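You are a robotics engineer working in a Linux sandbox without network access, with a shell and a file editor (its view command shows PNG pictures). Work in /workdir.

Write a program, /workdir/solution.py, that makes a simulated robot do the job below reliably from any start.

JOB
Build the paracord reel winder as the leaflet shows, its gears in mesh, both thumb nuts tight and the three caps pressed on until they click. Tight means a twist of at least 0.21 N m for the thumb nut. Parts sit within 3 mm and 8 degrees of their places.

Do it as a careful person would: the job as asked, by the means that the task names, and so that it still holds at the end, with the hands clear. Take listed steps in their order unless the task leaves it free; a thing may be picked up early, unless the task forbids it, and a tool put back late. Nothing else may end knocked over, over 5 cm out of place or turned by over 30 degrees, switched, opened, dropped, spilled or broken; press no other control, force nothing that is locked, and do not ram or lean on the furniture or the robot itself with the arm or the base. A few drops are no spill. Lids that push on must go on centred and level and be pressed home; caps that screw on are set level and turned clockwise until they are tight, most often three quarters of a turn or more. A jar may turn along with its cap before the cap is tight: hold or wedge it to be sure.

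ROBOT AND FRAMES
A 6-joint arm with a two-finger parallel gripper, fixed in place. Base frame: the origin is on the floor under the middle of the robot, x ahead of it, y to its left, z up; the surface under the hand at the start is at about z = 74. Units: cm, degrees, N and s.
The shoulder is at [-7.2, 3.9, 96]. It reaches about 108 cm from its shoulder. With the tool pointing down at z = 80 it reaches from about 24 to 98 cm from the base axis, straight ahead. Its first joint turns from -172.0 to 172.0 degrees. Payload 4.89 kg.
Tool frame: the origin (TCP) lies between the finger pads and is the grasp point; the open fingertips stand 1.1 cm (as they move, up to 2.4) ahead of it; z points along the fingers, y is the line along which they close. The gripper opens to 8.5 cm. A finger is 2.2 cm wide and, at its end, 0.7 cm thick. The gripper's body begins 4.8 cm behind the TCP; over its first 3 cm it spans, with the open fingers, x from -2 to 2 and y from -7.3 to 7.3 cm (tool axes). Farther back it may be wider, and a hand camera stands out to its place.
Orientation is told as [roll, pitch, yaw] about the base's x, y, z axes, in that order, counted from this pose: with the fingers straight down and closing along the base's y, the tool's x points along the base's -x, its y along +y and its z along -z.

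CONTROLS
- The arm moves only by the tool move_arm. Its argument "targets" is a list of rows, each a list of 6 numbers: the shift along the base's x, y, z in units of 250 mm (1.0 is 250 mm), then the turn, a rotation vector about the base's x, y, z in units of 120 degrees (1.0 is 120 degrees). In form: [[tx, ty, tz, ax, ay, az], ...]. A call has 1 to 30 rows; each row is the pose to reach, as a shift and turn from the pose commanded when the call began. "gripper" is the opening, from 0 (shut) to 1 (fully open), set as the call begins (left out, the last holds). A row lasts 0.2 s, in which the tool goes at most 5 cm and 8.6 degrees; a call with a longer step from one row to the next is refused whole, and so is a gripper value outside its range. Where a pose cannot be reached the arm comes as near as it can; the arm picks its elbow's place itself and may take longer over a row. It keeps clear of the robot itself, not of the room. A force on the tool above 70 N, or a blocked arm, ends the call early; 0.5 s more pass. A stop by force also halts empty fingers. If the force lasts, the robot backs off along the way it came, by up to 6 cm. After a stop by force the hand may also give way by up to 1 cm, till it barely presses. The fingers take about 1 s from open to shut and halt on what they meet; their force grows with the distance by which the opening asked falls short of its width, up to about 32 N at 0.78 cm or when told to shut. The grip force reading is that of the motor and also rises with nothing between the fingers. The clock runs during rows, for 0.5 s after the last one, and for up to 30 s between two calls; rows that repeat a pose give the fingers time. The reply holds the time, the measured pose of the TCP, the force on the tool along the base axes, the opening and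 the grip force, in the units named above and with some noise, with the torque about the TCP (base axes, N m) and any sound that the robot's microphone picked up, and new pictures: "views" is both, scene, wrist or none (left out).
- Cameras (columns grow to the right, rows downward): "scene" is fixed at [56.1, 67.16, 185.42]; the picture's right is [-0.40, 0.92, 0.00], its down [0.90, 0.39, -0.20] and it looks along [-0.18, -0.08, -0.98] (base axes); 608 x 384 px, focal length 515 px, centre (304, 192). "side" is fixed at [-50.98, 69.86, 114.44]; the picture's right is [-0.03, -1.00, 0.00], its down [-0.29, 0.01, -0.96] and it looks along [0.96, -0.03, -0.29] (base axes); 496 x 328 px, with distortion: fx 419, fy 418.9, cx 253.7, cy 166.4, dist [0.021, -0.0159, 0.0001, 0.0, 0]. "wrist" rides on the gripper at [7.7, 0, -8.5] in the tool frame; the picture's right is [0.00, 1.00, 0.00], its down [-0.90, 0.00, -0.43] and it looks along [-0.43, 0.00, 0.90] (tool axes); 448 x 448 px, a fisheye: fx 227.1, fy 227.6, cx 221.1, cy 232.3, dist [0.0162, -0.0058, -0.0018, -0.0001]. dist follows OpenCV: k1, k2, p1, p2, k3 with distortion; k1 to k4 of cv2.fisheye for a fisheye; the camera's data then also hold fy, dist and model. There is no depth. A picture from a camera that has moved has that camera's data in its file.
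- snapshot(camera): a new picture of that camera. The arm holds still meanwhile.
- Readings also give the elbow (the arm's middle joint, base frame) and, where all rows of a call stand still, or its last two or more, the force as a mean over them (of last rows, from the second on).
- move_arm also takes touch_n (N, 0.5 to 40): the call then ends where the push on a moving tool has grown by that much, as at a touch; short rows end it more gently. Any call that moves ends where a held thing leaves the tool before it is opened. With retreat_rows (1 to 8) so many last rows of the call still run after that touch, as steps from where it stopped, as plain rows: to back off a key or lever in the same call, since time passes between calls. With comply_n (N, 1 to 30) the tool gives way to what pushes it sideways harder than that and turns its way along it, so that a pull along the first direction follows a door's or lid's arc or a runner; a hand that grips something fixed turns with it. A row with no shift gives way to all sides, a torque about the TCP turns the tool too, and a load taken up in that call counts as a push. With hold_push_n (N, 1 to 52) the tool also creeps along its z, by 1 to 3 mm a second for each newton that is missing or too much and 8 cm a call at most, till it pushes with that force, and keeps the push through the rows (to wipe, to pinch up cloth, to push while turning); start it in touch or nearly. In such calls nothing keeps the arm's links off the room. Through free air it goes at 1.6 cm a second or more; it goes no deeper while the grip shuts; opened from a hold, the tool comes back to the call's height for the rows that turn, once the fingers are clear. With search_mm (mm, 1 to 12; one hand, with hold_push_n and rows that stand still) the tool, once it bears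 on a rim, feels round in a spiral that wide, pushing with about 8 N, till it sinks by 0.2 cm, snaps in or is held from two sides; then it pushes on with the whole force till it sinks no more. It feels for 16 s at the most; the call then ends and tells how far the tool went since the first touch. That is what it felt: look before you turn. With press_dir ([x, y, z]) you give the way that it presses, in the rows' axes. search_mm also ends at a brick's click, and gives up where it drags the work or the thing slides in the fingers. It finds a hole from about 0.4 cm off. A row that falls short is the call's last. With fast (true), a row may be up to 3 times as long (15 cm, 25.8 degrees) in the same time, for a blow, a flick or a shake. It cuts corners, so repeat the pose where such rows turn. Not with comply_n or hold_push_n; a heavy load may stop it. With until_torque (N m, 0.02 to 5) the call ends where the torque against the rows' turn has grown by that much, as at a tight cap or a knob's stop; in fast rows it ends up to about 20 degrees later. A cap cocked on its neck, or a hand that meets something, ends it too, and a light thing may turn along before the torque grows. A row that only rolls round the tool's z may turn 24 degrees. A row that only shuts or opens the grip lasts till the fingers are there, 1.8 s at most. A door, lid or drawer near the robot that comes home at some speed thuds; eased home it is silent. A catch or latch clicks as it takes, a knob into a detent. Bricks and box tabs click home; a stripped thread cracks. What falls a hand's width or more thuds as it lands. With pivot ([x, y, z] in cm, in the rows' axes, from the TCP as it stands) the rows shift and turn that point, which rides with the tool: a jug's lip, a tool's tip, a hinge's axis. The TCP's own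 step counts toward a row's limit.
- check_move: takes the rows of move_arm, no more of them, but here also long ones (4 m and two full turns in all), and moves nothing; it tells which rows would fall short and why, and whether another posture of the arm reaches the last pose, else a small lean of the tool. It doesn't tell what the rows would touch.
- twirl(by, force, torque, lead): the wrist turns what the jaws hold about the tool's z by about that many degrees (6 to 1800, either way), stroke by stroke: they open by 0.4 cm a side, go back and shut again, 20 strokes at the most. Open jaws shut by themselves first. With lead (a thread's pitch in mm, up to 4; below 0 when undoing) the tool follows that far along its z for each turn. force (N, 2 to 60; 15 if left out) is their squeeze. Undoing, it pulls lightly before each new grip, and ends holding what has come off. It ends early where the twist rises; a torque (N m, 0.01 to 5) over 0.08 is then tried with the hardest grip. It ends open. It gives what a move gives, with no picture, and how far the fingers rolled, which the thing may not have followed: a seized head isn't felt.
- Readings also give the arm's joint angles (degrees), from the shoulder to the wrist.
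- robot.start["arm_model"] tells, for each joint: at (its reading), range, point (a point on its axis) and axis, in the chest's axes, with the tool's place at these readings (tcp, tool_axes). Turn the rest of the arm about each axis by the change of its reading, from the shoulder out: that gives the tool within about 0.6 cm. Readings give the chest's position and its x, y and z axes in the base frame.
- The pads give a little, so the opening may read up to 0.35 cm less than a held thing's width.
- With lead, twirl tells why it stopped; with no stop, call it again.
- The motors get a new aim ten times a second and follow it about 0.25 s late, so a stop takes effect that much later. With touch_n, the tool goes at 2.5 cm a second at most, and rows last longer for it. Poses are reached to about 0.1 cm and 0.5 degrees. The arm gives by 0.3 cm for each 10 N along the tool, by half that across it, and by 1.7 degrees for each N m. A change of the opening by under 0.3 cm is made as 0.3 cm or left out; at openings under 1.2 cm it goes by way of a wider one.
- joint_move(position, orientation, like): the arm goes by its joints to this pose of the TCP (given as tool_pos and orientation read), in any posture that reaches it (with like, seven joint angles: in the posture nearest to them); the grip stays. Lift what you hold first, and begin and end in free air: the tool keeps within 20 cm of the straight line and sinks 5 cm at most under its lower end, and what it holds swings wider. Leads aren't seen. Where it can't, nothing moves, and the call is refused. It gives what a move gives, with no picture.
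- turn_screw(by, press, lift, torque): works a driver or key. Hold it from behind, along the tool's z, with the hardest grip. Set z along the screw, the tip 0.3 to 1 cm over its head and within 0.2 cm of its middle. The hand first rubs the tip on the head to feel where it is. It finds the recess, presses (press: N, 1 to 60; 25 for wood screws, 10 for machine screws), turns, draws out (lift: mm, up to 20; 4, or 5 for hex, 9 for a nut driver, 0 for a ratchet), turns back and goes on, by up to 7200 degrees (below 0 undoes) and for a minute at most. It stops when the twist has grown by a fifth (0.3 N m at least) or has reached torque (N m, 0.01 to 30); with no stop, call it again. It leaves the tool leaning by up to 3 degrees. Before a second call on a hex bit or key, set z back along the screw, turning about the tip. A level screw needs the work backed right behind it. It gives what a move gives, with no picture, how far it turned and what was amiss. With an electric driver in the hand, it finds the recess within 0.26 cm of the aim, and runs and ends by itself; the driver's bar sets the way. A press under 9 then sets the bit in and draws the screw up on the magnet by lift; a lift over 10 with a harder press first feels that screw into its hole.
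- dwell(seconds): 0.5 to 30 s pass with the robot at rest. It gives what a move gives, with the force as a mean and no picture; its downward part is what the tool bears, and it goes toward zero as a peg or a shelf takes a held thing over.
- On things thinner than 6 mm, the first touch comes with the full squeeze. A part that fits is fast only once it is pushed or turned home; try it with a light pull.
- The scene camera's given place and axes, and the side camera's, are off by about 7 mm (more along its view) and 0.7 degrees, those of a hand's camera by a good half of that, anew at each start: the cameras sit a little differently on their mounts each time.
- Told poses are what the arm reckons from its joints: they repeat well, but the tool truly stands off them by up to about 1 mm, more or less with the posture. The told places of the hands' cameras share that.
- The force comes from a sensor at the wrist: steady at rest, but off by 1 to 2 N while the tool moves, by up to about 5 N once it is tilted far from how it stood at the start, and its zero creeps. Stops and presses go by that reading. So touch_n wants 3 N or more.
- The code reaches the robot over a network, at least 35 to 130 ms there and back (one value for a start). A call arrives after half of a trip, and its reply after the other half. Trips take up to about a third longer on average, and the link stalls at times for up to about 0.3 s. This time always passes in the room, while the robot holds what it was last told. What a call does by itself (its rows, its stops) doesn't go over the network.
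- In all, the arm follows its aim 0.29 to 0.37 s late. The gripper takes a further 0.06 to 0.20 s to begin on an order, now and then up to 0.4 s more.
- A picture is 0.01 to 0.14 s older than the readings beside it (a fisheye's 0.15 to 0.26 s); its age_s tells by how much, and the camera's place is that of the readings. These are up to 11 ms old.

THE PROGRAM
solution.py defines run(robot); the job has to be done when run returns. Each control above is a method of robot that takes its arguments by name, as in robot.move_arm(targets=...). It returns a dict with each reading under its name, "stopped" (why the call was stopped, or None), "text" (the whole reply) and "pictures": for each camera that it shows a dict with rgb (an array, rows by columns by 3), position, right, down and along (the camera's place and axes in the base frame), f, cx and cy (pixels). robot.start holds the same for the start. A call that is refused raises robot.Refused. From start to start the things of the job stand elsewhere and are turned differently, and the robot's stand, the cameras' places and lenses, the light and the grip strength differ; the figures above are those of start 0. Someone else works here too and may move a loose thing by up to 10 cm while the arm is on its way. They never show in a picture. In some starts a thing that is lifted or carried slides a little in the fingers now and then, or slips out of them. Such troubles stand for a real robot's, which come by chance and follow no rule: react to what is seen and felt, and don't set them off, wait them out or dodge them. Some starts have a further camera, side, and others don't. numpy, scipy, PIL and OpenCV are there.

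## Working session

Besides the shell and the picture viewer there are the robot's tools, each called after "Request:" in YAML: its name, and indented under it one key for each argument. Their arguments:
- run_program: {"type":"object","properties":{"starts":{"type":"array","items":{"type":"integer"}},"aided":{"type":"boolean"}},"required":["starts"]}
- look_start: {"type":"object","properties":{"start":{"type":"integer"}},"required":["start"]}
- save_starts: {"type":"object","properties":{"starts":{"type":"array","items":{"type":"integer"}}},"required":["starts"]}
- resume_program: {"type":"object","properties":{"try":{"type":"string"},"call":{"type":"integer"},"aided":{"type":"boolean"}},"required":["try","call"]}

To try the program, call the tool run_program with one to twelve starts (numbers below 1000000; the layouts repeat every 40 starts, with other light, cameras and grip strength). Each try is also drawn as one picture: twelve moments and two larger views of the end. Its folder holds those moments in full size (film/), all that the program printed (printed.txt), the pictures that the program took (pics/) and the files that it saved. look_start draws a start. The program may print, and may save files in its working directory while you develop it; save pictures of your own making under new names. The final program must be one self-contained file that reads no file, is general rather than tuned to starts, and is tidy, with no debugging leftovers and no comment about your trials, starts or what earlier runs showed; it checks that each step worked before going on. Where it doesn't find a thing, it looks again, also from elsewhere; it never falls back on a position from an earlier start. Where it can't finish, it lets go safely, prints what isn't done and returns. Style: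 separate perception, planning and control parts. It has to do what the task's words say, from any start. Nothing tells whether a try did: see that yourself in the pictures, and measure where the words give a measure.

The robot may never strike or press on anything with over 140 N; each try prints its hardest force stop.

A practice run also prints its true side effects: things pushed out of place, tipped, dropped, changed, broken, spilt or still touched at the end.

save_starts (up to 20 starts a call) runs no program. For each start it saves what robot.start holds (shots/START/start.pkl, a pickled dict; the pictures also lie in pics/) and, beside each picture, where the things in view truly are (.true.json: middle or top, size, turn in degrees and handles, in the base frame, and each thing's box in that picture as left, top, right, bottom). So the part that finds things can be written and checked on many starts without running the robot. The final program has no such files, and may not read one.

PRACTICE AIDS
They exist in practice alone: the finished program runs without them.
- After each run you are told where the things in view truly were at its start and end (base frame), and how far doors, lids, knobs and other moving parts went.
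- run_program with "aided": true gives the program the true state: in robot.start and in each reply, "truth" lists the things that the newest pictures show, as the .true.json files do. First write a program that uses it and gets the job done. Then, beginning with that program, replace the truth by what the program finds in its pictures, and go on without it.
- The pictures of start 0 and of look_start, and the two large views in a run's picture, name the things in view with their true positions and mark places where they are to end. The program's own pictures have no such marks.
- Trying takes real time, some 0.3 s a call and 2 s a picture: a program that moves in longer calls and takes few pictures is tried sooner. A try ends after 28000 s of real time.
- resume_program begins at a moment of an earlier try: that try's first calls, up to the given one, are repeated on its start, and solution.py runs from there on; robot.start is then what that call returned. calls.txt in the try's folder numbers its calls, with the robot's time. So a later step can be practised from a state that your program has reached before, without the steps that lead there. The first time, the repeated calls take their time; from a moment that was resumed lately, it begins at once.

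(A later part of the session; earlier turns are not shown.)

View /workdir/tmp/m.png

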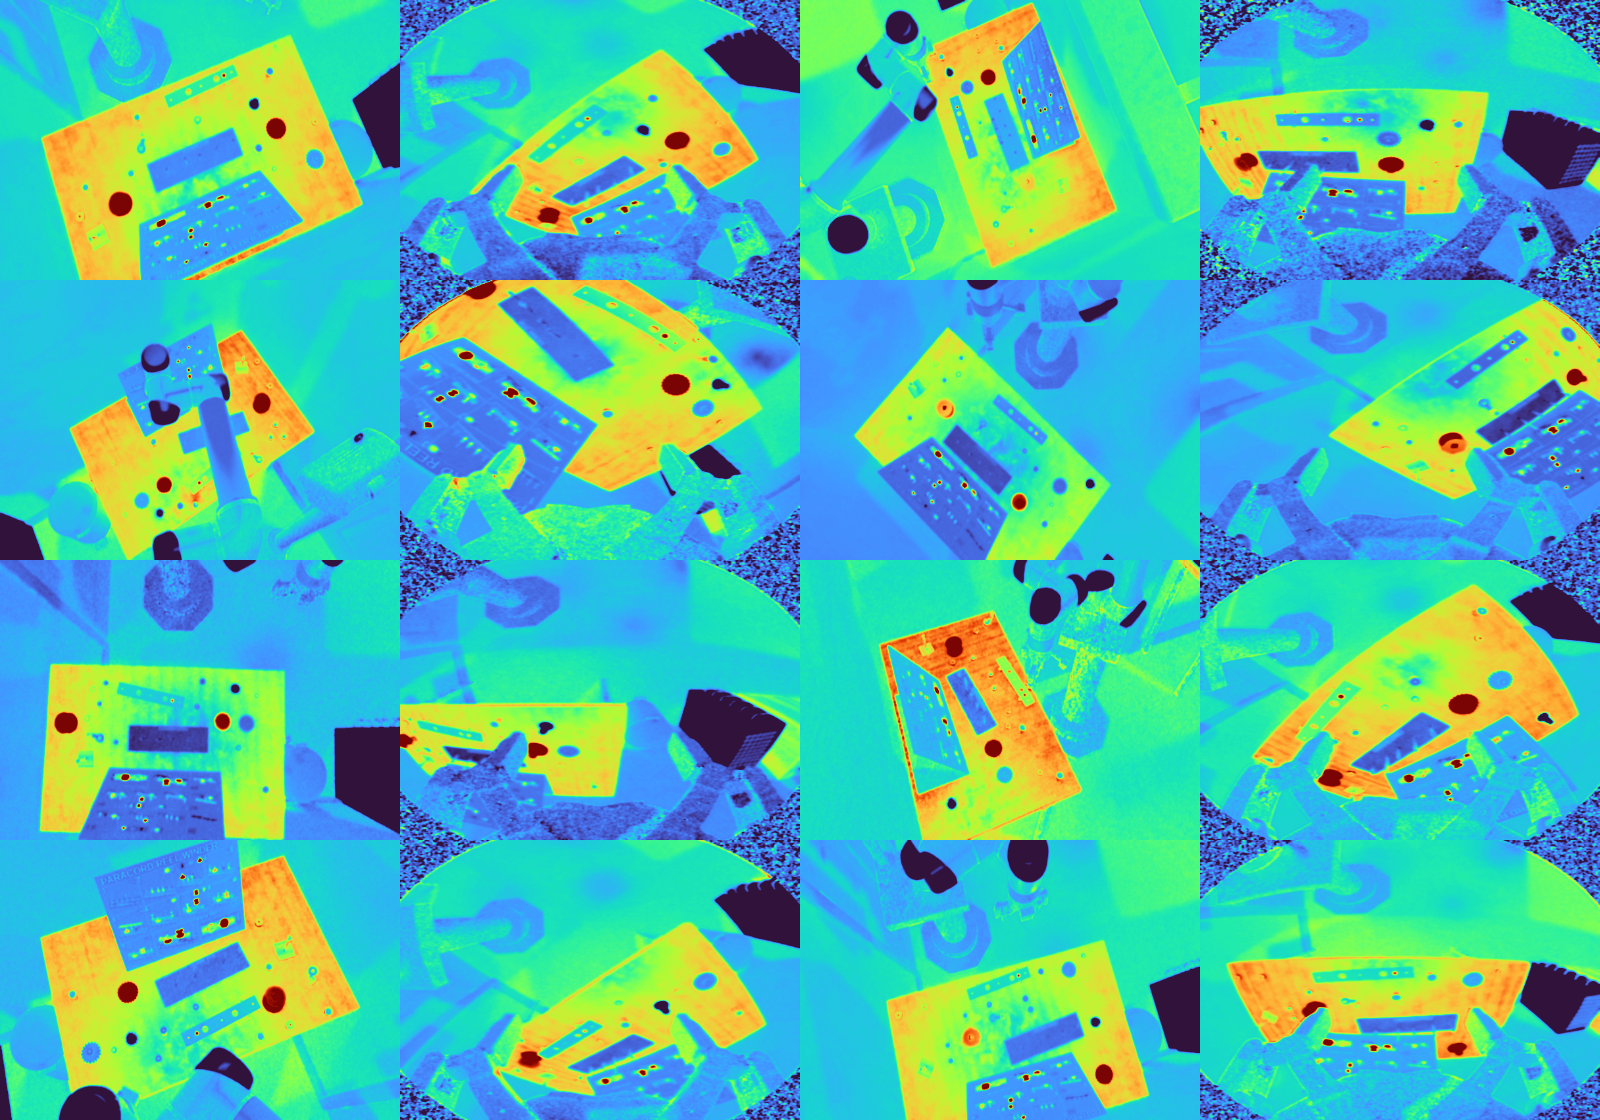

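```bash
cd /workdir && ls -la . src dev && cat src/00_head.py src/10_geometry.py src/15_gripper.py src/20_camera.py
```

```text
.:
total 60
drwxr-xr-x  9 agent agent  4096 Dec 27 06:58 .
drwxr-xr-x 22 root  root   4096 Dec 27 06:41 ..
drwxr-xr-x  2 agent agent  4096 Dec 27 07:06 dev
drwxr-xr-x  2 agent agent  4096 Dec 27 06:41 pics
drwxr-xr-x  8 agent agent  4096 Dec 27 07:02 runs
drwxr-xr-x 42 agent agent  4096 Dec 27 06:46 shots
-rw-r--r--  1 agent agent 19204 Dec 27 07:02 solution.py
drwxr-xr-x  2 agent agent  4096 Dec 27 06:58 src
drwxr-xr-x  3 agent agent  4096 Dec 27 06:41 start0
drwxr-xr-x  2 agent agent  4096 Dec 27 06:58 tmp

dev:
total 64
drwxr-xr-x 2 agent agent 4096 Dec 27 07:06 .
drwxr-xr-x 9 agent agent 4096 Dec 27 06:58 ..
-rw-r--r-- 1 agent agent 1057 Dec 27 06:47 armlib.py
-rw-r--r-- 1 agent agent 3088 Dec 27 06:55 ba.py
-rw-r--r-- 1 agent agent 2315 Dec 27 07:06 col.py
-rw-r--r-- 1 agent agent 3169 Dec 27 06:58 dims.py
-rw-r--r-- 1 agent agent 3022 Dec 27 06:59 dims2.py
-rw-r--r-- 1 agent agent 1655 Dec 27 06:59 dims3.py
-rw-r--r-- 1 agent agent 1068 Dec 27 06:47 ex1.py
-rw-r--r-- 1 agent agent 1852 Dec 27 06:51 ex2.py
-rw-r--r-- 1 agent agent 1482 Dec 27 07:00 ex3.py
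-rw-r--r-- 1 agent agent 1614 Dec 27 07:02 ex4.py
-rw-r--r-- 1 agent agent 1953 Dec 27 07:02 exlib.py
-rw-r--r-- 1 agent agent 2233 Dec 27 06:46 geo.py
-rw-r--r-- 1 agent agent 1352 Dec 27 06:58 lib.py
-rw-r--r-- 1 agent agent 1175 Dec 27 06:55 meas.py

src:
total 36
drwxr-xr-x 2 agent agent  4096 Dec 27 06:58 .
drwxr-xr-x 9 agent agent  4096 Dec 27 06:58 ..
-rw-r--r-- 1 agent agent   151 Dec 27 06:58 00_head.py
-rw-r--r-- 1 agent agent  2123 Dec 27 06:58 10_geometry.py
-rw-r--r-- 1 agent agent   959 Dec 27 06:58 15_gripper.py
-rw-r--r-- 1 agent agent 12404 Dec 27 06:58 20_camera.py
"""Builds the paracord reel winder as its leaflet shows."""

import math

import cv2
import numpy as np
from scipy.spatial.transform import Rotation


# ----------------------------------------------------------------------------------------------
# Geometry helpers.  Lengths are in cm, angles in degrees, poses are 4x4 matrices.
# ----------------------------------------------------------------------------------------------

UP = np.array([0.0, 0.0, 1.0])
TOOL_DOWN = np.diag([-1.0, 1.0, -1.0])


def rotation(vector):
    return Rotation.from_rotvec(vector, degrees=True).as_matrix()


def rotation_vector(matrix):
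    return Rotation.from_matrix(matrix).as_rotvec(degrees=True)


def pose(position=(0, 0, 0), axes=None):
    result = np.eye(4)
    result[:3, 3] = position
    if axes is not None:
        result[:3, :3] = axes
    return result


def upright(x, y, z, yaw=0.0):
    return pose((x, y, z), rotation((0, 0, yaw)))


def tool_axes(yaw, lean=0.0):
    """Fingers down, pointing `lean` degrees towards the heading `yaw`; the camera is behind."""
    return rotation((0, 0, yaw)) @ rotation((0, -lean, 0)) @ TOOL_DOWN


def inverse(frame):
    return pose(-frame[:3, 3] @ frame[:3, :3], frame[:3, :3].T)


def carry(frame, points):
    return np.asarray(points, float) @ frame[:3, :3].T + frame[:3, 3]


def shifted(frame, shift):
    return pose(frame[:3, 3] + shift, frame[:3, :3])


def turned(frame, vector, about=None):
    about = frame[:3, 3] if about is None else np.asarray(about, float)
    turn = rotation(vector)
    return pose(about + turn @ (frame[:3, 3] - about), turn @ frame[:3, :3])


def yaw_of(frame):
    """Heading of a frame, read from its y axis (which a lean of the tool leaves level)."""
    return math.degrees(math.atan2(-frame[0, 1], frame[1, 1]))


def tilt_of(frame):
    return math.degrees(math.acos(min(1.0, abs(frame[2, 2]))))


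def heading(yaw):
    return np.array([math.cos(math.radians(yaw)), math.sin(math.radians(yaw)), 0.0])


def bearing(vector):
    return math.degrees(math.atan2(vector[1], vector[0]))


def wrap(angle, period=360.0):
    return (angle + period / 2) % period - period / 2


def gap(a, b):
    """Distance between two points, seen from above."""
    return math.hypot(a[0] - b[0], a[1] - b[1])
FISHEYE_RADIUS = 236


def finger_reach(opening):
    """How far the fingertips stand ahead of the TCP at this opening."""
    return -3.3 + math.sqrt(5.715 ** 2 - (opening / 2 - 0.6) ** 2)


def gripper_blocks(opening, grow=0.0):
    """The gripper as blocks (low corner, high corner) in the tool frame."""
    tip, half = finger_reach(opening), opening / 2
    blocks = [((-2.0, -4.5, -7.8), (2.0, 4.5, -4.8)), ((-3.8, -4.5, -14.0), (3.8, 4.5, -7.8))]
    for inner, outer, width, back, front in ((half, half + 0.8, 1.1, tip - 3.8, tip),
                                             (half + 0.7, half + 1.5, 0.8, tip - 3.8, tip - 1.0),
                                             (half * 0.6, half + 3.2, 1.9, -7.8, tip - 3.7)):
        blocks.append(((-width, inner, back), (width, outer, front)))
        blocks.append(((-width, -outer, back), (width, -inner, front)))
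    return [(np.array(low) - grow, np.array(high) + grow) for low, high in blocks]


# ----------------------------------------------------------------------------------------------
# Perception: cameras and the fitting of edge models to pictures
# ----------------------------------------------------------------------------------------------


def sample(image, pixels):
    """Bilinear look-up of an image at an array of (column, row) places."""
    flat = np.asarray(pixels, np.float32).reshape(-1, 2)
    padded = np.zeros((-(-len(flat) // 1024) * 1024, 2), np.float32)
    padded[:len(flat)] = flat
    values = cv2.remap(image, padded.reshape(-1, 1024, 2), None, cv2.INTER_LINEAR,
                       borderMode=cv2.BORDER_REPLICATE)
    return values.reshape(len(padded), -1)[:len(flat)].reshape(pixels.shape[:-1] + image.shape[2:])


class View:
    """One picture with its camera; for the hand camera also the tool's pose and opening."""

    def __init__(self, picture, tool=None, opening=0.0, mount=np.zeros(6)):
        self.rgb = np.ascontiguousarray(picture["rgb"])
        self.tone = 100.0 * (self.rgb.astype(np.float32) / 255.0 + 0.02) ** 0.7
        left, _, right = np.linalg.svd([picture["right"], picture["down"], picture["along"]])
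        self.told = pose(picture["position"], (left @ right).T)
        self.focal = np.array([picture["f"], picture.get("fy", picture["f"])])
        self.centre = np.array([picture["cx"], picture["cy"]])
        self.fisheye = picture.get("model") == "fisheye"
        self.dist = np.array(picture.get("dist", np.zeros(5)), float)
        self.tool, self.opening = tool, opening
        self.slopes = None
        self.frame = self.told
        self.remount(mount)

    def remount(self, mount):
        """Corrects the told place by a shift and a turn in the camera's own axes."""
        self.frame = self.told @ pose(mount[:3], rotation(mount[3:]))

    @property
    def eye(self):
        return self.frame[:3, 3]

    def _stretch(self, square):
        """The lens' radial scale at this squared angle (fisheye) or squared radius."""
        k = self.dist if self.fisheye else (*self.dist[:2], self.dist[4], 0.0)
        return 1 + square * (k[0] + square * (k[1] + square * (k[2] + square * k[3])))

    def project(self, points):
        local = (points - self.eye) @ self.frame[:3, :3]
        radius = np.maximum(np.hypot(local[..., 0], local[..., 1]), 1e-9)
        if self.fisheye:
            off_axis = np.arctan2(radius, local[..., 2])
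            stretch = self._stretch(np.minimum(off_axis, 1.3) ** 2)
        else:
            off_axis = radius / np.maximum(local[..., 2], 1e-3)
            stretch = self._stretch(np.minimum(off_axis, 1.0) ** 2)
        return local[..., :2] * (off_axis * stretch / radius)[..., None] * self.focal + self.centre

    def rays(self, pixels):
        flat = (np.asarray(pixels, float) - self.centre) / self.focal
        seen = np.maximum(np.hypot(flat[..., 0], flat[..., 1]), 1e-9)
        off_axis = seen
        for _ in range(5):
            off_axis = seen / self._stretch(off_axis ** 2)
        angle = off_axis if self.fisheye else np.arctan(off_axis)
        local = np.concatenate([flat * (np.sin(angle) / seen)[..., None], np.cos(angle)[..., None]], -1)
        return local @ self.frame[:3, :3].T

    def on_level(self, pixels, z):
        rays = self.rays(pixels)
        return self.eye + rays * ((z - self.eye[2]) / np.minimum(rays[..., 2], -1e-3))[..., None]

    def shows(self, points, margin=4):
        """Which points lie in the picture and are not behind the gripper."""
        pixels = self.project(points)
        size = np.array(self.rgb.shape[1::-1])
        inside = np.all((pixels > margin) & (pixels < size - 1 - margin), -1)
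        if self.tool is None:
            return inside
        inside &= np.linalg.norm(pixels - self.centre, axis=-1) < FISHEYE_RADIUS - margin
        to_tool = inverse(self.tool)
        eye, local = carry(to_tool, self.eye), carry(to_tool, points)
        for low, high in gripper_blocks(self.opening, 0.03 * margin):
            inside &= ~behind_block(eye, local, low, high)
        return inside

    def edge_strength(self, pixels, normals):
        """How sharply the colour changes across the given normals."""
        if self.slopes is None:
            smooth = cv2.GaussianBlur(self.tone, (0, 0), 0.7)
            self.slopes = [cv2.Sobel(smooth, cv2.CV_32F, *order, scale=1 / 8) for order in ((1, 0), (0, 1))]
        by_column, by_row = (sample(slope, pixels) for slope in self.slopes)
        nx, ny = normals[..., :1], normals[..., 1:]
        across = np.linalg.norm(by_column * nx + by_row * ny, axis=-1)
        along = np.linalg.norm(by_row * nx - by_column * ny, axis=-1)
        return np.maximum(across - along, 0.0)

    def nearest_edges(self, pixels, normals, reach):
        """Offset (px) along each normal to the best edge within reach, and that edge's strength."""
        steps = np.arange(-reach - 1.0, reach + 1.01, 0.5)
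        tangents = normals[:, ::-1] * (1, -1)
        line = pixels[:, None] + steps[:, None] * normals[:, None]
        profile = sum(sample(self.tone, line + side * tangents[:, None]) for side in (-0.7, 0, 0.7)) / 3
        slope = np.linalg.norm(profile[:, 3:] - profile[:, :-3], axis=-1) / 1.5
        places = (steps[3:] + steps[:-3]) / 2
        before, here, after = slope[:, :-2], slope[:, 1:-1], slope[:, 2:]
        peaks = (here >= before) & (here > after)
        merit = peaks * np.sqrt(here) * np.exp(-(places[1:-1] / reach) ** 2)
        pick = np.arange(len(pixels)), merit.argmax(1)
        bend = np.minimum(before[pick] - 2 * here[pick] + after[pick], -1e-6)
        offset = places[1:-1][pick[1]] + np.clip(0.25 * (before[pick] - after[pick]) / bend, -0.25, 0.25)
        return offset, here[pick] * peaks[pick]


def behind_block(eye, points, low, high):
    """Which points are hidden from the eye by an axis-parallel block."""
    way = points - eye
    way = np.where(np.abs(way) < 1e-9, 1e-9, way)
    first, second = (np.asarray(low) - eye) / way, (np.asarray(high) - eye) / way
    enter = np.maximum(np.minimum(first, second).max(-1), 0.0)
    return enter < np.minimum(np.maximum(first, second).min(-1), 1.0)


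def behind_drum(eye, points, x, y, radius, bottom, top):
    """Which points are hidden from the eye by an upright cylinder."""
    way, start = points - eye, eye[:2] - (x, y)
    a = np.maximum(way[..., 0] ** 2 + way[..., 1] ** 2, 1e-12)
    b = way[..., :2] @ start
    root = b * b - a * (start @ start - radius ** 2)
    half = np.sqrt(np.maximum(root, 0.0))
    rise = np.where(np.abs(way[..., 2]) < 1e-9, 1e-9, way[..., 2])
    first, second = (bottom - eye[2]) / rise, (top - eye[2]) / rise
    enter = np.maximum(np.maximum((-b - half) / a, np.minimum(first, second)), 0.0)
    leave = np.minimum(np.minimum((-b + half) / a, np.maximum(first, second)), 1.0)
    return (root > 0) & (enter < leave)


class Shape:
    """The edges of a thing and the solids that hide them, with z = 0 at its foot."""

    def __init__(self, spacing=0.12):
        self.spacing = spacing
        self.edges = np.zeros((0, 7))    # point, tangent, weight
        self.drums, self.blocks = [], []

    def _add(self, points, tangents, weight):
        self.edges = np.vstack([self.edges, np.column_stack([points, tangents, np.full(len(points), weight)])])
        return self

    def ring(self, radius, z, x=0.0, y=0.0, weight=1.0):
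        count = max(12, int(2 * math.pi * radius / self.spacing))
        angle = np.arange(count) * 2 * math.pi / count
        cos, sin, zero = np.cos(angle), np.sin(angle), np.zeros(count)
        return self._add(np.c_[x + radius * cos, y + radius * sin, zero + z], np.c_[-sin, cos, zero], weight)

    def line(self, start, end, weight=1.0):
        way = np.subtract(end, start)
        length = np.linalg.norm(way)
        count = max(1, int(length / self.spacing))
        points = start + (np.arange(count)[:, None] + 1) / (count + 1) * way
        return self._add(points, np.tile(way / length, (count, 1)), weight)

    def frame(self, x0, x1, y0, y1, z, weight=1.0):
        corners = [(x0, y0, z), (x1, y0, z), (x1, y1, z), (x0, y1, z)]
        for index in range(4):
            self.line(corners[index - 1], corners[index], weight)
        return self

    def drum(self, radius, bottom, top, x=0.0, y=0.0, weight=1.0):
        """A solid upright cylinder; its two sides count as edges with this weight."""
        self.drums.append((x, y, radius, bottom, top, weight))
        return self

    def block(self, x0, x1, y0, y1, bottom, top):
        self.blocks.append((np.array([x0, y0, bottom]), np.array([x1, y1, top])))
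        return self

    def hides(self, eye, points, grow):
        hidden = np.zeros(points.shape[:-1], bool)
        for x, y, radius, bottom, top, _ in self.drums:
            hidden |= behind_drum(eye, points, x, y, radius + grow, bottom - grow, top + grow)
        for low, high in self.blocks:
            hidden |= behind_block(eye, points, low - grow, high + grow)
        return hidden

    def visible(self, eye):
        """The edges seen from this point of the thing's own frame."""
        sides = Shape(self.spacing)
        for x, y, radius, bottom, top, weight in self.drums:
            distance = gap(eye, (x, y))
            if weight and distance > radius + 0.25 * (eye[2] - top):
                for sign in (-1, 1):
                    angle = bearing(eye[:2] - (x, y)) + sign * math.degrees(math.acos(radius / distance))
                    foot = np.array([x, y, bottom]) + radius * heading(angle)
                    sides.line(foot, foot + (top - bottom) * UP, weight)
        edges = np.vstack([self.edges, sides.edges])
        return edges[~self.hides(eye, edges[:, :3], -0.02)]


def edges_in_view(shape, frame, view, screens=()):
    """The shape's edges that this view shows; screens are (shape, pose) pairs that may hide them."""
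    edges = shape.visible(carry(inverse(frame), view.eye))
    points = carry(frame, edges[:, :3])
    keep = view.shows(points)
    for screen, place in screens:
        back = inverse(place)
        keep &= ~screen.hides(carry(back, view.eye), carry(back, points), 0.1)
    return edges[keep]


def outline(edges, frame, view):
    """Pixels and unit normals of these edges in the view."""
    pixels = view.project(carry(frame, edges[:, :3]))
    along = view.project(carry(frame, edges[:, :3] + 0.01 * edges[:, 3:6])) - pixels
    along /= np.maximum(np.linalg.norm(along, axis=1, keepdims=True), 1e-9)
    return pixels, along[:, ::-1] * (1, -1)


def align(shape, views, place, spread, reaches=(3, 2, 1.5, 1.5), screens=()):
    """Draws a shape onto the edges in the views.

    place(values, view) gives the shape's pose (and may move the view's camera); the values start
    at zero and are expected within `spread`.  Returns them with the share of edges that were found.
    """
    spread = np.asarray(spread, float)
    values, support = np.zeros(len(spread)), 0.0
    for reach in reaches:
        rows, misses, weights, total = [], [], [], 0.0
        for view in views:
            frame = place(values, view)
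            edges = edges_in_view(shape, frame, view, screens)
            if len(edges) < 6:
                continue
            pixels, normals = outline(edges, frame, view)
            offset, strength = view.nearest_edges(pixels, normals, reach)
            moved = [view.project(carry(place(values + step, view), edges[:, :3]))
                     for step in 1e-3 * np.eye(len(values))]
            rows.append(np.einsum("kij,ij->ik", np.array(moved) - pixels, normals) * 1e3)
            misses.append(offset)
            weights.append(edges[:, 6] * np.clip((strength - 0.8) / 3.0, 0.0, 1.0))
            total += edges[:, 6].sum()
        if not rows:
            return values, 0.0
        rows, misses, weights = np.vstack(rows), np.concatenate(misses), np.concatenate(weights)
        step = np.zeros(len(values))
        for scale in (1.0, 0.6, 0.35, 0.3):
            trust = weights / (1 + ((misses - rows @ step) / (scale * reach)) ** 2)
            step = np.linalg.solve(rows.T @ (rows * trust[:, None]) + np.diag(1 / spread ** 2),
                                   rows.T @ (misses * trust) - values / spread ** 2)
        values = values + step
        support = float(weights[np.abs(misses - rows @ step) < 0.8].sum() / total)
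    return values, support
```

```bash
cd /workdir && cat dev/lib.py dev/dims2.py dev/exlib.py dev/ex4.py dev/col.py
```

```text
import glob,json,pickle,sys,os
sys.path.insert(0,'/workdir/tmp')
from mont import mont
_src=''.join(open(f).read()+'\n\n' for f in sorted(glob.glob('/workdir/src/*.py')))
open('/workdir/tmp/_all.py','w').write(_src)
exec(compile(_src,'/workdir/tmp/_all.py','exec'))
np.set_printoptions(precision=3,suppress=True,linewidth=160)
CAM_IN_TOOL=pose([7.687,0,-8.4],np.array([[0,1,0],[-0.9028,0,-0.4301],[-0.4301,0,0.9028]]).T)
def V(png,mount=np.zeros(6),opening=8.5):
    p=json.load(open(png[:-4]+'.json')); p['rgb']=cv2.imread(png)[...,::-1]
    v=View(p,None,opening,mount)
    if 'wrist' in png: v.tool=v.told@inverse(CAM_IN_TOOL)
    return v
def draw(view,items,centre=None,size=60,zoom=6,lab='',screens=()):
    c=view.project(np.array(centre,float)) if centre is not None else view.centre
    x0,y0=c[0]-size,c[1]-size
    M=np.array([[zoom,0,-x0*zoom],[0,zoom,-y0*zoom]])
    im=cv2.warpAffine(np.ascontiguousarray(view.rgb[...,::-1]),M,(int(2*size*zoom),)*2,flags=cv2.INTER_CUBIC)
    im=(255*(im/255.)**0.7).astype(np.uint8)
    for shape,fr in items:
        e=edges_in_view(shape,fr,view,screens)
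        if len(e)==0: continue
        for p in view.project(carry(fr,e[:,:3])):
            cv2.circle(im,(int((p[0]-x0)*zoom*4),int((p[1]-y0)*zoom*4)),4,(0,255,0),-1,cv2.LINE_AA,2)
    cv2.putText(im,lab,(4,14),0,0.45,(0,255,255))
    return im
from dims import *
M1=np.array([0.226,0.477,0.43,-0.081,0.108,-0.068])
ims=[]
def go(name,build,d0,ns,p0,size=50,**k):
    print(name); vs=[W(n,M1) for n in ns]
    (s,fr),_=fitdims(build,d0,vs,p0,mount=M1,perview=0.05,**k)
    for v in vs[:2]: ims.append(draw(v,[(s,fr)],fr[:3,3]+[0,0,1.5],size,150/size,name))
def tube(R,Rt,r,h): return Shape(0.1001).ring(Rt,h).ring(r,h).ring(R,0).drum(R,0,h-0.05)
go('bush',tube,dict(R=0.9,Rt=0.87,r=0.44,h=0.9),(45,49,4,95),[19.5,62.8,74,0],35)
go('pillar',tube,dict(R=0.9,Rt=0.87,r=0.44,h=3.4),(53,57,45,32),[7.2,72.3,74,0],45)
go('nut',tube,dict(R=1.3,Rt=1.27,r=0.42,h=1.1),(84,87,4,13,16),[30.2,54.9,74,0],45)
def cap(R,Rt,h,h2): return Shape(0.1001).ring(Rt,h).ring(R,h2).ring(R,0).drum(R,0,h2).drum(Rt,h2,h,weight=0)
go('cap',cap,dict(R=1.2,Rt=1.0,h=1.4,h2=1.1),(76,80),[37.8,36.6,74,0],45)
def teeth(s,n,r0,r1,w0,w1,z):
    for k in range(n):
        f=upright(0,0,0,360*k/n)
        for sg in (-1,1): s.line(carry(f,(r0,sg*w0,z)),carry(f,(r1,sg*w1,z)))
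        s.line(carry(f,(r1,-w1,z)),carry(f,(r1,w1,z)),0.3)
    return s
def gear(n):
    def b(r0,r1,w0,w1,t,R,h1,q,h,r):
        s=teeth(Shape(0.1201),n,r0,r1,w0,w1,t).drum(R,t,h1).ring(R,h1).ring(r,h)
        if n!=18: s.frame(-q,q,-q,q,h).block(-q,q,-q,q,h1,h)
        return s
    return b
go('large',gear(20),dict(r0=2.7,r1=3.25,w0=0.25,w1=0.07,t=1.0,R=1.0,h1=3.4,q=0.67,h=4.7,r=0.44),(24,28),[22.3,80.9,74,123],80,fixed=('r0',))
go('small',gear(12),dict(r0=1.5,r1=2.05,w0=0.25,w1=0.07,t=1.0,R=1.0,h1=3.4,q=0.67,h=4.7,r=0.44),(32,36),[18.1,71.4,74,90],80,fixed=('r0',))
go('middle',gear(18),dict(r0=2.4,r1=2.95,w0=0.25,w1=0.07,t=1.0,R=1.0,h1=2.4,q=0.67,h=2.4,r=0.44),(41,24,28),[25.9,96.1,74,-149],80,fixed=('r0',))
def reel(R,h,t,q,c,t0): return Shape(0.1201).ring(R,h).ring(R,h-t).ring(R,t0).ring(R,0).frame(-q,q,-q,q,h).drum(R,h-t,h).drum(R,0,t0).drum(c,t0,h-t)
go('reel',reel,dict(R=3.1,h=4.1,t=0.35,q=0.72,c=1.4,t0=0.35),(69,72,17),[63.1,43.4,74,136],100)
def crank(R,h,q,w,t,L,k,kr,kh,kt):
    s=Shape(0.1201).ring(R,h).ring(R,0).drum(R,0,h).frame(-q,q,-q,q,h).drum(kr,t,kh-0.2,-k).ring(kt,kh,-k).block(-L,-1,-w,w,0,t)
    for sg in (-1,1): s.line((-1.4,sg*w,t),(-L,sg*w,t)).line((-1.4,sg*w,0),(-L,sg*w,0))
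    return s
go('crank',crank,dict(R=1.53,h=1.4,q=0.72,w=0.7,t=0.5,L=4.3,k=3.9,kr=0.7,kh=4.0,kt=0.5),(15,20,12,6,7),[45.98,42.2,74,15],70)
def plate(L,Wd,h,p0,p1,p2,p3,p4,r,r2,R,d,dr):
    s=Shape(0.1501).frame(-L,L,-Wd,Wd,h).block(-L,L,-Wd,Wd,0,h).ring(dr,h,d)
    for p,q in ((p0,r),(p1,R),(p2,r2),(p3,R),(p4,r)): s.ring(q,h,p)
    return s
go('plate',plate,dict(L=12.8,Wd=2,h=0.8,p0=-11.15,p1=-5.6,p2=0.15,p3=4.7,p4=11.15,r=0.44,r2=0.44,R=1.1,d=-8.4,dr=0.57),(91,95,99,4),[20.3,52.8,75.2,-43],150)
def block(q,h,c,ch,r,rh,rr,rz):
    return Shape(0.1501).frame(-q,q,-q,q,h).block(-q,q,-q,q,0,h).ring(c,ch).drum(r,ch,rh).drum(c,h,ch)
go('guide',block,dict(q=2.5,h=1.5,c=0.8,ch=1.8,r=0.48,rh=7.0,rr=0.8,rz=8.4),(102,106,69),[74.5,40.7,74,-38],90,fixed=('rr','rz','rh'))
mont(ims,6,1,'/workdir/tmp/m.png')
np.set_printoptions(precision=3,suppress=True,linewidth=200)
MOUNT0=np.array([0.226,0.477,0.43,-0.081,0.108,-0.068])
class A:
    def __init__(s,robot): s.r=robot; s.take(robot.start)
    def take(s,r):
        s.last=r; s.tool=pose(r['tool_pos'],Rotation.from_euler('xyz',r['orientation'],degrees=True).as_matrix()@TOOL_DOWN); return r
    def by(s,d,w=(0,0,0),step=4.5,rstep=8,hold=1,**k):
        d=np.array(d,float); w=np.array(w,float)
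        n=max(1,int(np.ceil(np.linalg.norm(d)/step)),int(np.ceil(np.linalg.norm(w)/rstep)))
        if n+hold>30:
            r=s.by(d/2,w/2,step,rstep,hold,**{a:b for a,b in k.items() if a!='views'})
            return r if r['stopped'] else s.by(d/2,w/2,step,rstep,hold,**k)
        rows=[[float(x) for x in np.r_[d*(i+1)/n/25,w*(i+1)/n/120]] for i in range(n)]
        return s.take(s.r.move_arm(targets=rows+[rows[-1]]*hold,**k))
    def to(s,T,**k):
        return s.by(T[:3,3]-s.tool[:3,3],rotation_vector(T[:3,:3]@s.tool[:3,:3].T),**k)
    def exact(s,T,**k):
        s.to(T); return s.to(T,**k)
    def over(s,T,z=92,**k):
        if s.tool[2,3]<z-1: s.by([0,0,z-s.tool[2,3]])
        s.to(shifted(T,[0,0,z-T[2,3]]),**k)
    def show(s,tag=''):
        r=s.last; print(tag,r['time_s'],r['tool_pos'],r['orientation'],'F',r.get('mean force',r['force']),'T',r['wrist_torque'],'w',r['grip_width'],r['grip_force'],(r['stopped'] or '')[:60],{k:v for k,v in r.items() if k not in KNOWN and not k.startswith('stopped in')} or '',flush=True)
KNOWN={'stopped','text','time_s','tool_pos','orientation','force','mean force','wrist_torque','grip_width','grip_force','joint angles','elbow','chest position','chest axes','pictures','truth','arm_model',"joints allow a turn about the tool's z of"}
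def TT(x,y,z,yaw,lean=0): return pose((x,y,z),tool_axes(yaw,lean))
BASE=upright(41.901,59.898,74,-45.044)
PX=[-12.95,-7.365,-1.585,2.973,9.444]; PH=[6.75,8.15,6.8,10.85,6.75]
def pin(i): return carry(BASE,[PX[i],0,PH[i]])
def run(robot):
    a=A(robot)
    T=TT(42,48,85,45); a.over(T); a.to(T); a.by([0,0,0]); a.show('to')
    def sweep(d,w,n):
        p0=a.tool.copy(); out=[]
        for i in range(n):
            a.by(d,w,hold=0); out.append(np.r_[a.tool[:3,3]-p0[:3,3],rotation_vector(a.tool[:3,:3]@p0[:3,:3].T)])
        print(d,w); 
        for k,row in enumerate(np.array(out).T): print('  ',' '.join(('%3d'%round(100*v) if k<3 else '%3d'%round(10*v)) for v in row))
    sweep([.025,0,0],[0,0,0],24); sweep([-.025,0,0],[0,0,0],12); sweep([0,.025,0],[0,0,0],20); sweep([0,0,.025],[0,0,0],12); sweep([0,0,0],[.125,0,0],12); sweep([0,0,0],[0,0,.125],10); sweep([0,0,-.5],[0,0,0],10)
    T=TT(19.458,62.766,76.55,45); a.over(T,z=82,gripper=0.45); a.exact(shifted(T,[0,0,2])); a.by([0,0,-2],step=1); a.show('at bush')
    a.by([0,0,0],gripper=0,views='wrist'); a.show('shut')
    a.by([0,0,14]); a.show('up')
    P=pin(2); T=TT(P[0],P[1],P[2]+2.55+0.3,45); a.over(T,z=90)
    for dx in (0.15,0.3):
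        for mode in range(4):
            a.exact(shifted(T,heading(45+90*mode)*dx)); a.show(f'above {dx} {mode}')
            if mode==0: a.by([0,0,-1.3],step=0.1,touch_n=12)
            if mode==1: a.by([0,0,-1.0],step=0.1,comply_n=1.5)
            if mode==2: a.by([0,0,0],hold=10,hold_push_n=6,search_mm=3)
            if mode==3: a.by([0,0,0],hold=10,hold_push_n=8,comply_n=1.5)
            a.show('   down')
            a.by([0,0,T[2,3]-a.tool[2,3]],views='wrist')
    a.exact(T); a.by([0,0,0],hold=10,hold_push_n=6,search_mm=3); a.show('down'); print(a.last['text'])
    a.by([0,0,0],gripper=0.4); a.by([0,0,12],views='wrist')
from lib import *
def truth(i):
    T={}
    for c in ('scene','wrist','side'):
        for th in json.load(open(f'/workdir/shots/{i}/pics/000_{c}.true.json'))['things']: T[(th['name'],tuple(th['centre']))]=th
    return list(T.values())
if __name__=='__main__':
  import collections
  P={'winder base':[(0,2.8,1.3),(8,2.8,1.3),(-8,2.8,1.3),(11,-2.5,1.3)],'large gear':[(2,0,1),(0,2,1),(-2,0,1),(0,-2,1)],'middle gear':[(1.8,0,1),(0,1.8,1),(-1.8,0,1),(0,-1.8,1)],'small gear':[(0,0,2),(0,0,1)],'bridge plate':[(-3,0,2),(8,0,2),(2,1,2)],'winder reel':[(2,0,4.1),(-2,0,4.1),(0,2,4.1)],'shaft cap':[(0,0,1.4)],'cord guide':[(2,2,1.4),(-2,2,1.4),(2,-2,1.4),(-2,-2,1.4)],'shaft bush':[(.65,0,.9),(0,.65,.9),(-.65,0,.9),(0,-.65,.9)]}
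  for cam in ('scene','wrist'):
    D=collections.defaultdict(list)
    for i in range(40):
        v=V(f'/workdir/shots/{i}/pics/000_{cam}.png'); T=truth(i); im=v.rgb.astype(np.float32)+2
        def ab(c): return np.stack([np.log(c[...,0]/c[...,1]),np.log(c[...,1]/c[...,2]),np.log(c.mean(-1))],-1)
        b=[t for t in T if t['name']=='winder base'][0]; fr=upright(*b['centre'][:2],74,b['yaw'] if i not in (6,12,14,32) else b['yaw']+180)
        g=carry(fr,[(x,y,0) for x in range(-30,31,2) for y in range(-14,-5,2)]); g=g[v.shows(g)]
        if len(g)<30: continue
        w=np.median(ab(sample(im,v.project(g))),0); D['wood abs'].append(w)
        for t in T:
            if t['name'] in P:
                p=carry(upright(*t['centre'][:2],74,t['yaw']),P[t['name']]); p=p[v.shows(p)]
                if len(p): D[t['name']].append(np.median(ab(sample(im,v.project(p))),0)-w)
        p=carry(upright(*b['centre'][:2],74,b['yaw']),P['winder base']); p=p[v.shows(p)]
        if len(p): D['base abs'].append(np.median(ab(sample(im,v.project(p))),0))
    print(cam)
    for k,x in D.items(): print('  %-14s'%k,len(x),*[np.round(np.percentile(np.array(x)[:,j],[0,10,50,90,100]),2) for j in range(3)])
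  ims=[]
  for i in (0,3,12,19,27,30,32,33):
    for cam in ('scene','wrist'):
        im=cv2.imread(f'/workdir/shots/{i}/pics/000_{cam}.png').astype(np.float32)+2; im=cv2.GaussianBlur(im,(0,0),1)
        a=np.log(im[...,2]/im[...,1]); ims.append(cv2.resize(cv2.applyColorMap(np.clip(a*300+30,0,255).astype(np.uint8),cv2.COLORMAP_TURBO),(400,280)))
  mont(ims,4,1,'/workdir/tmp/m.png')
```

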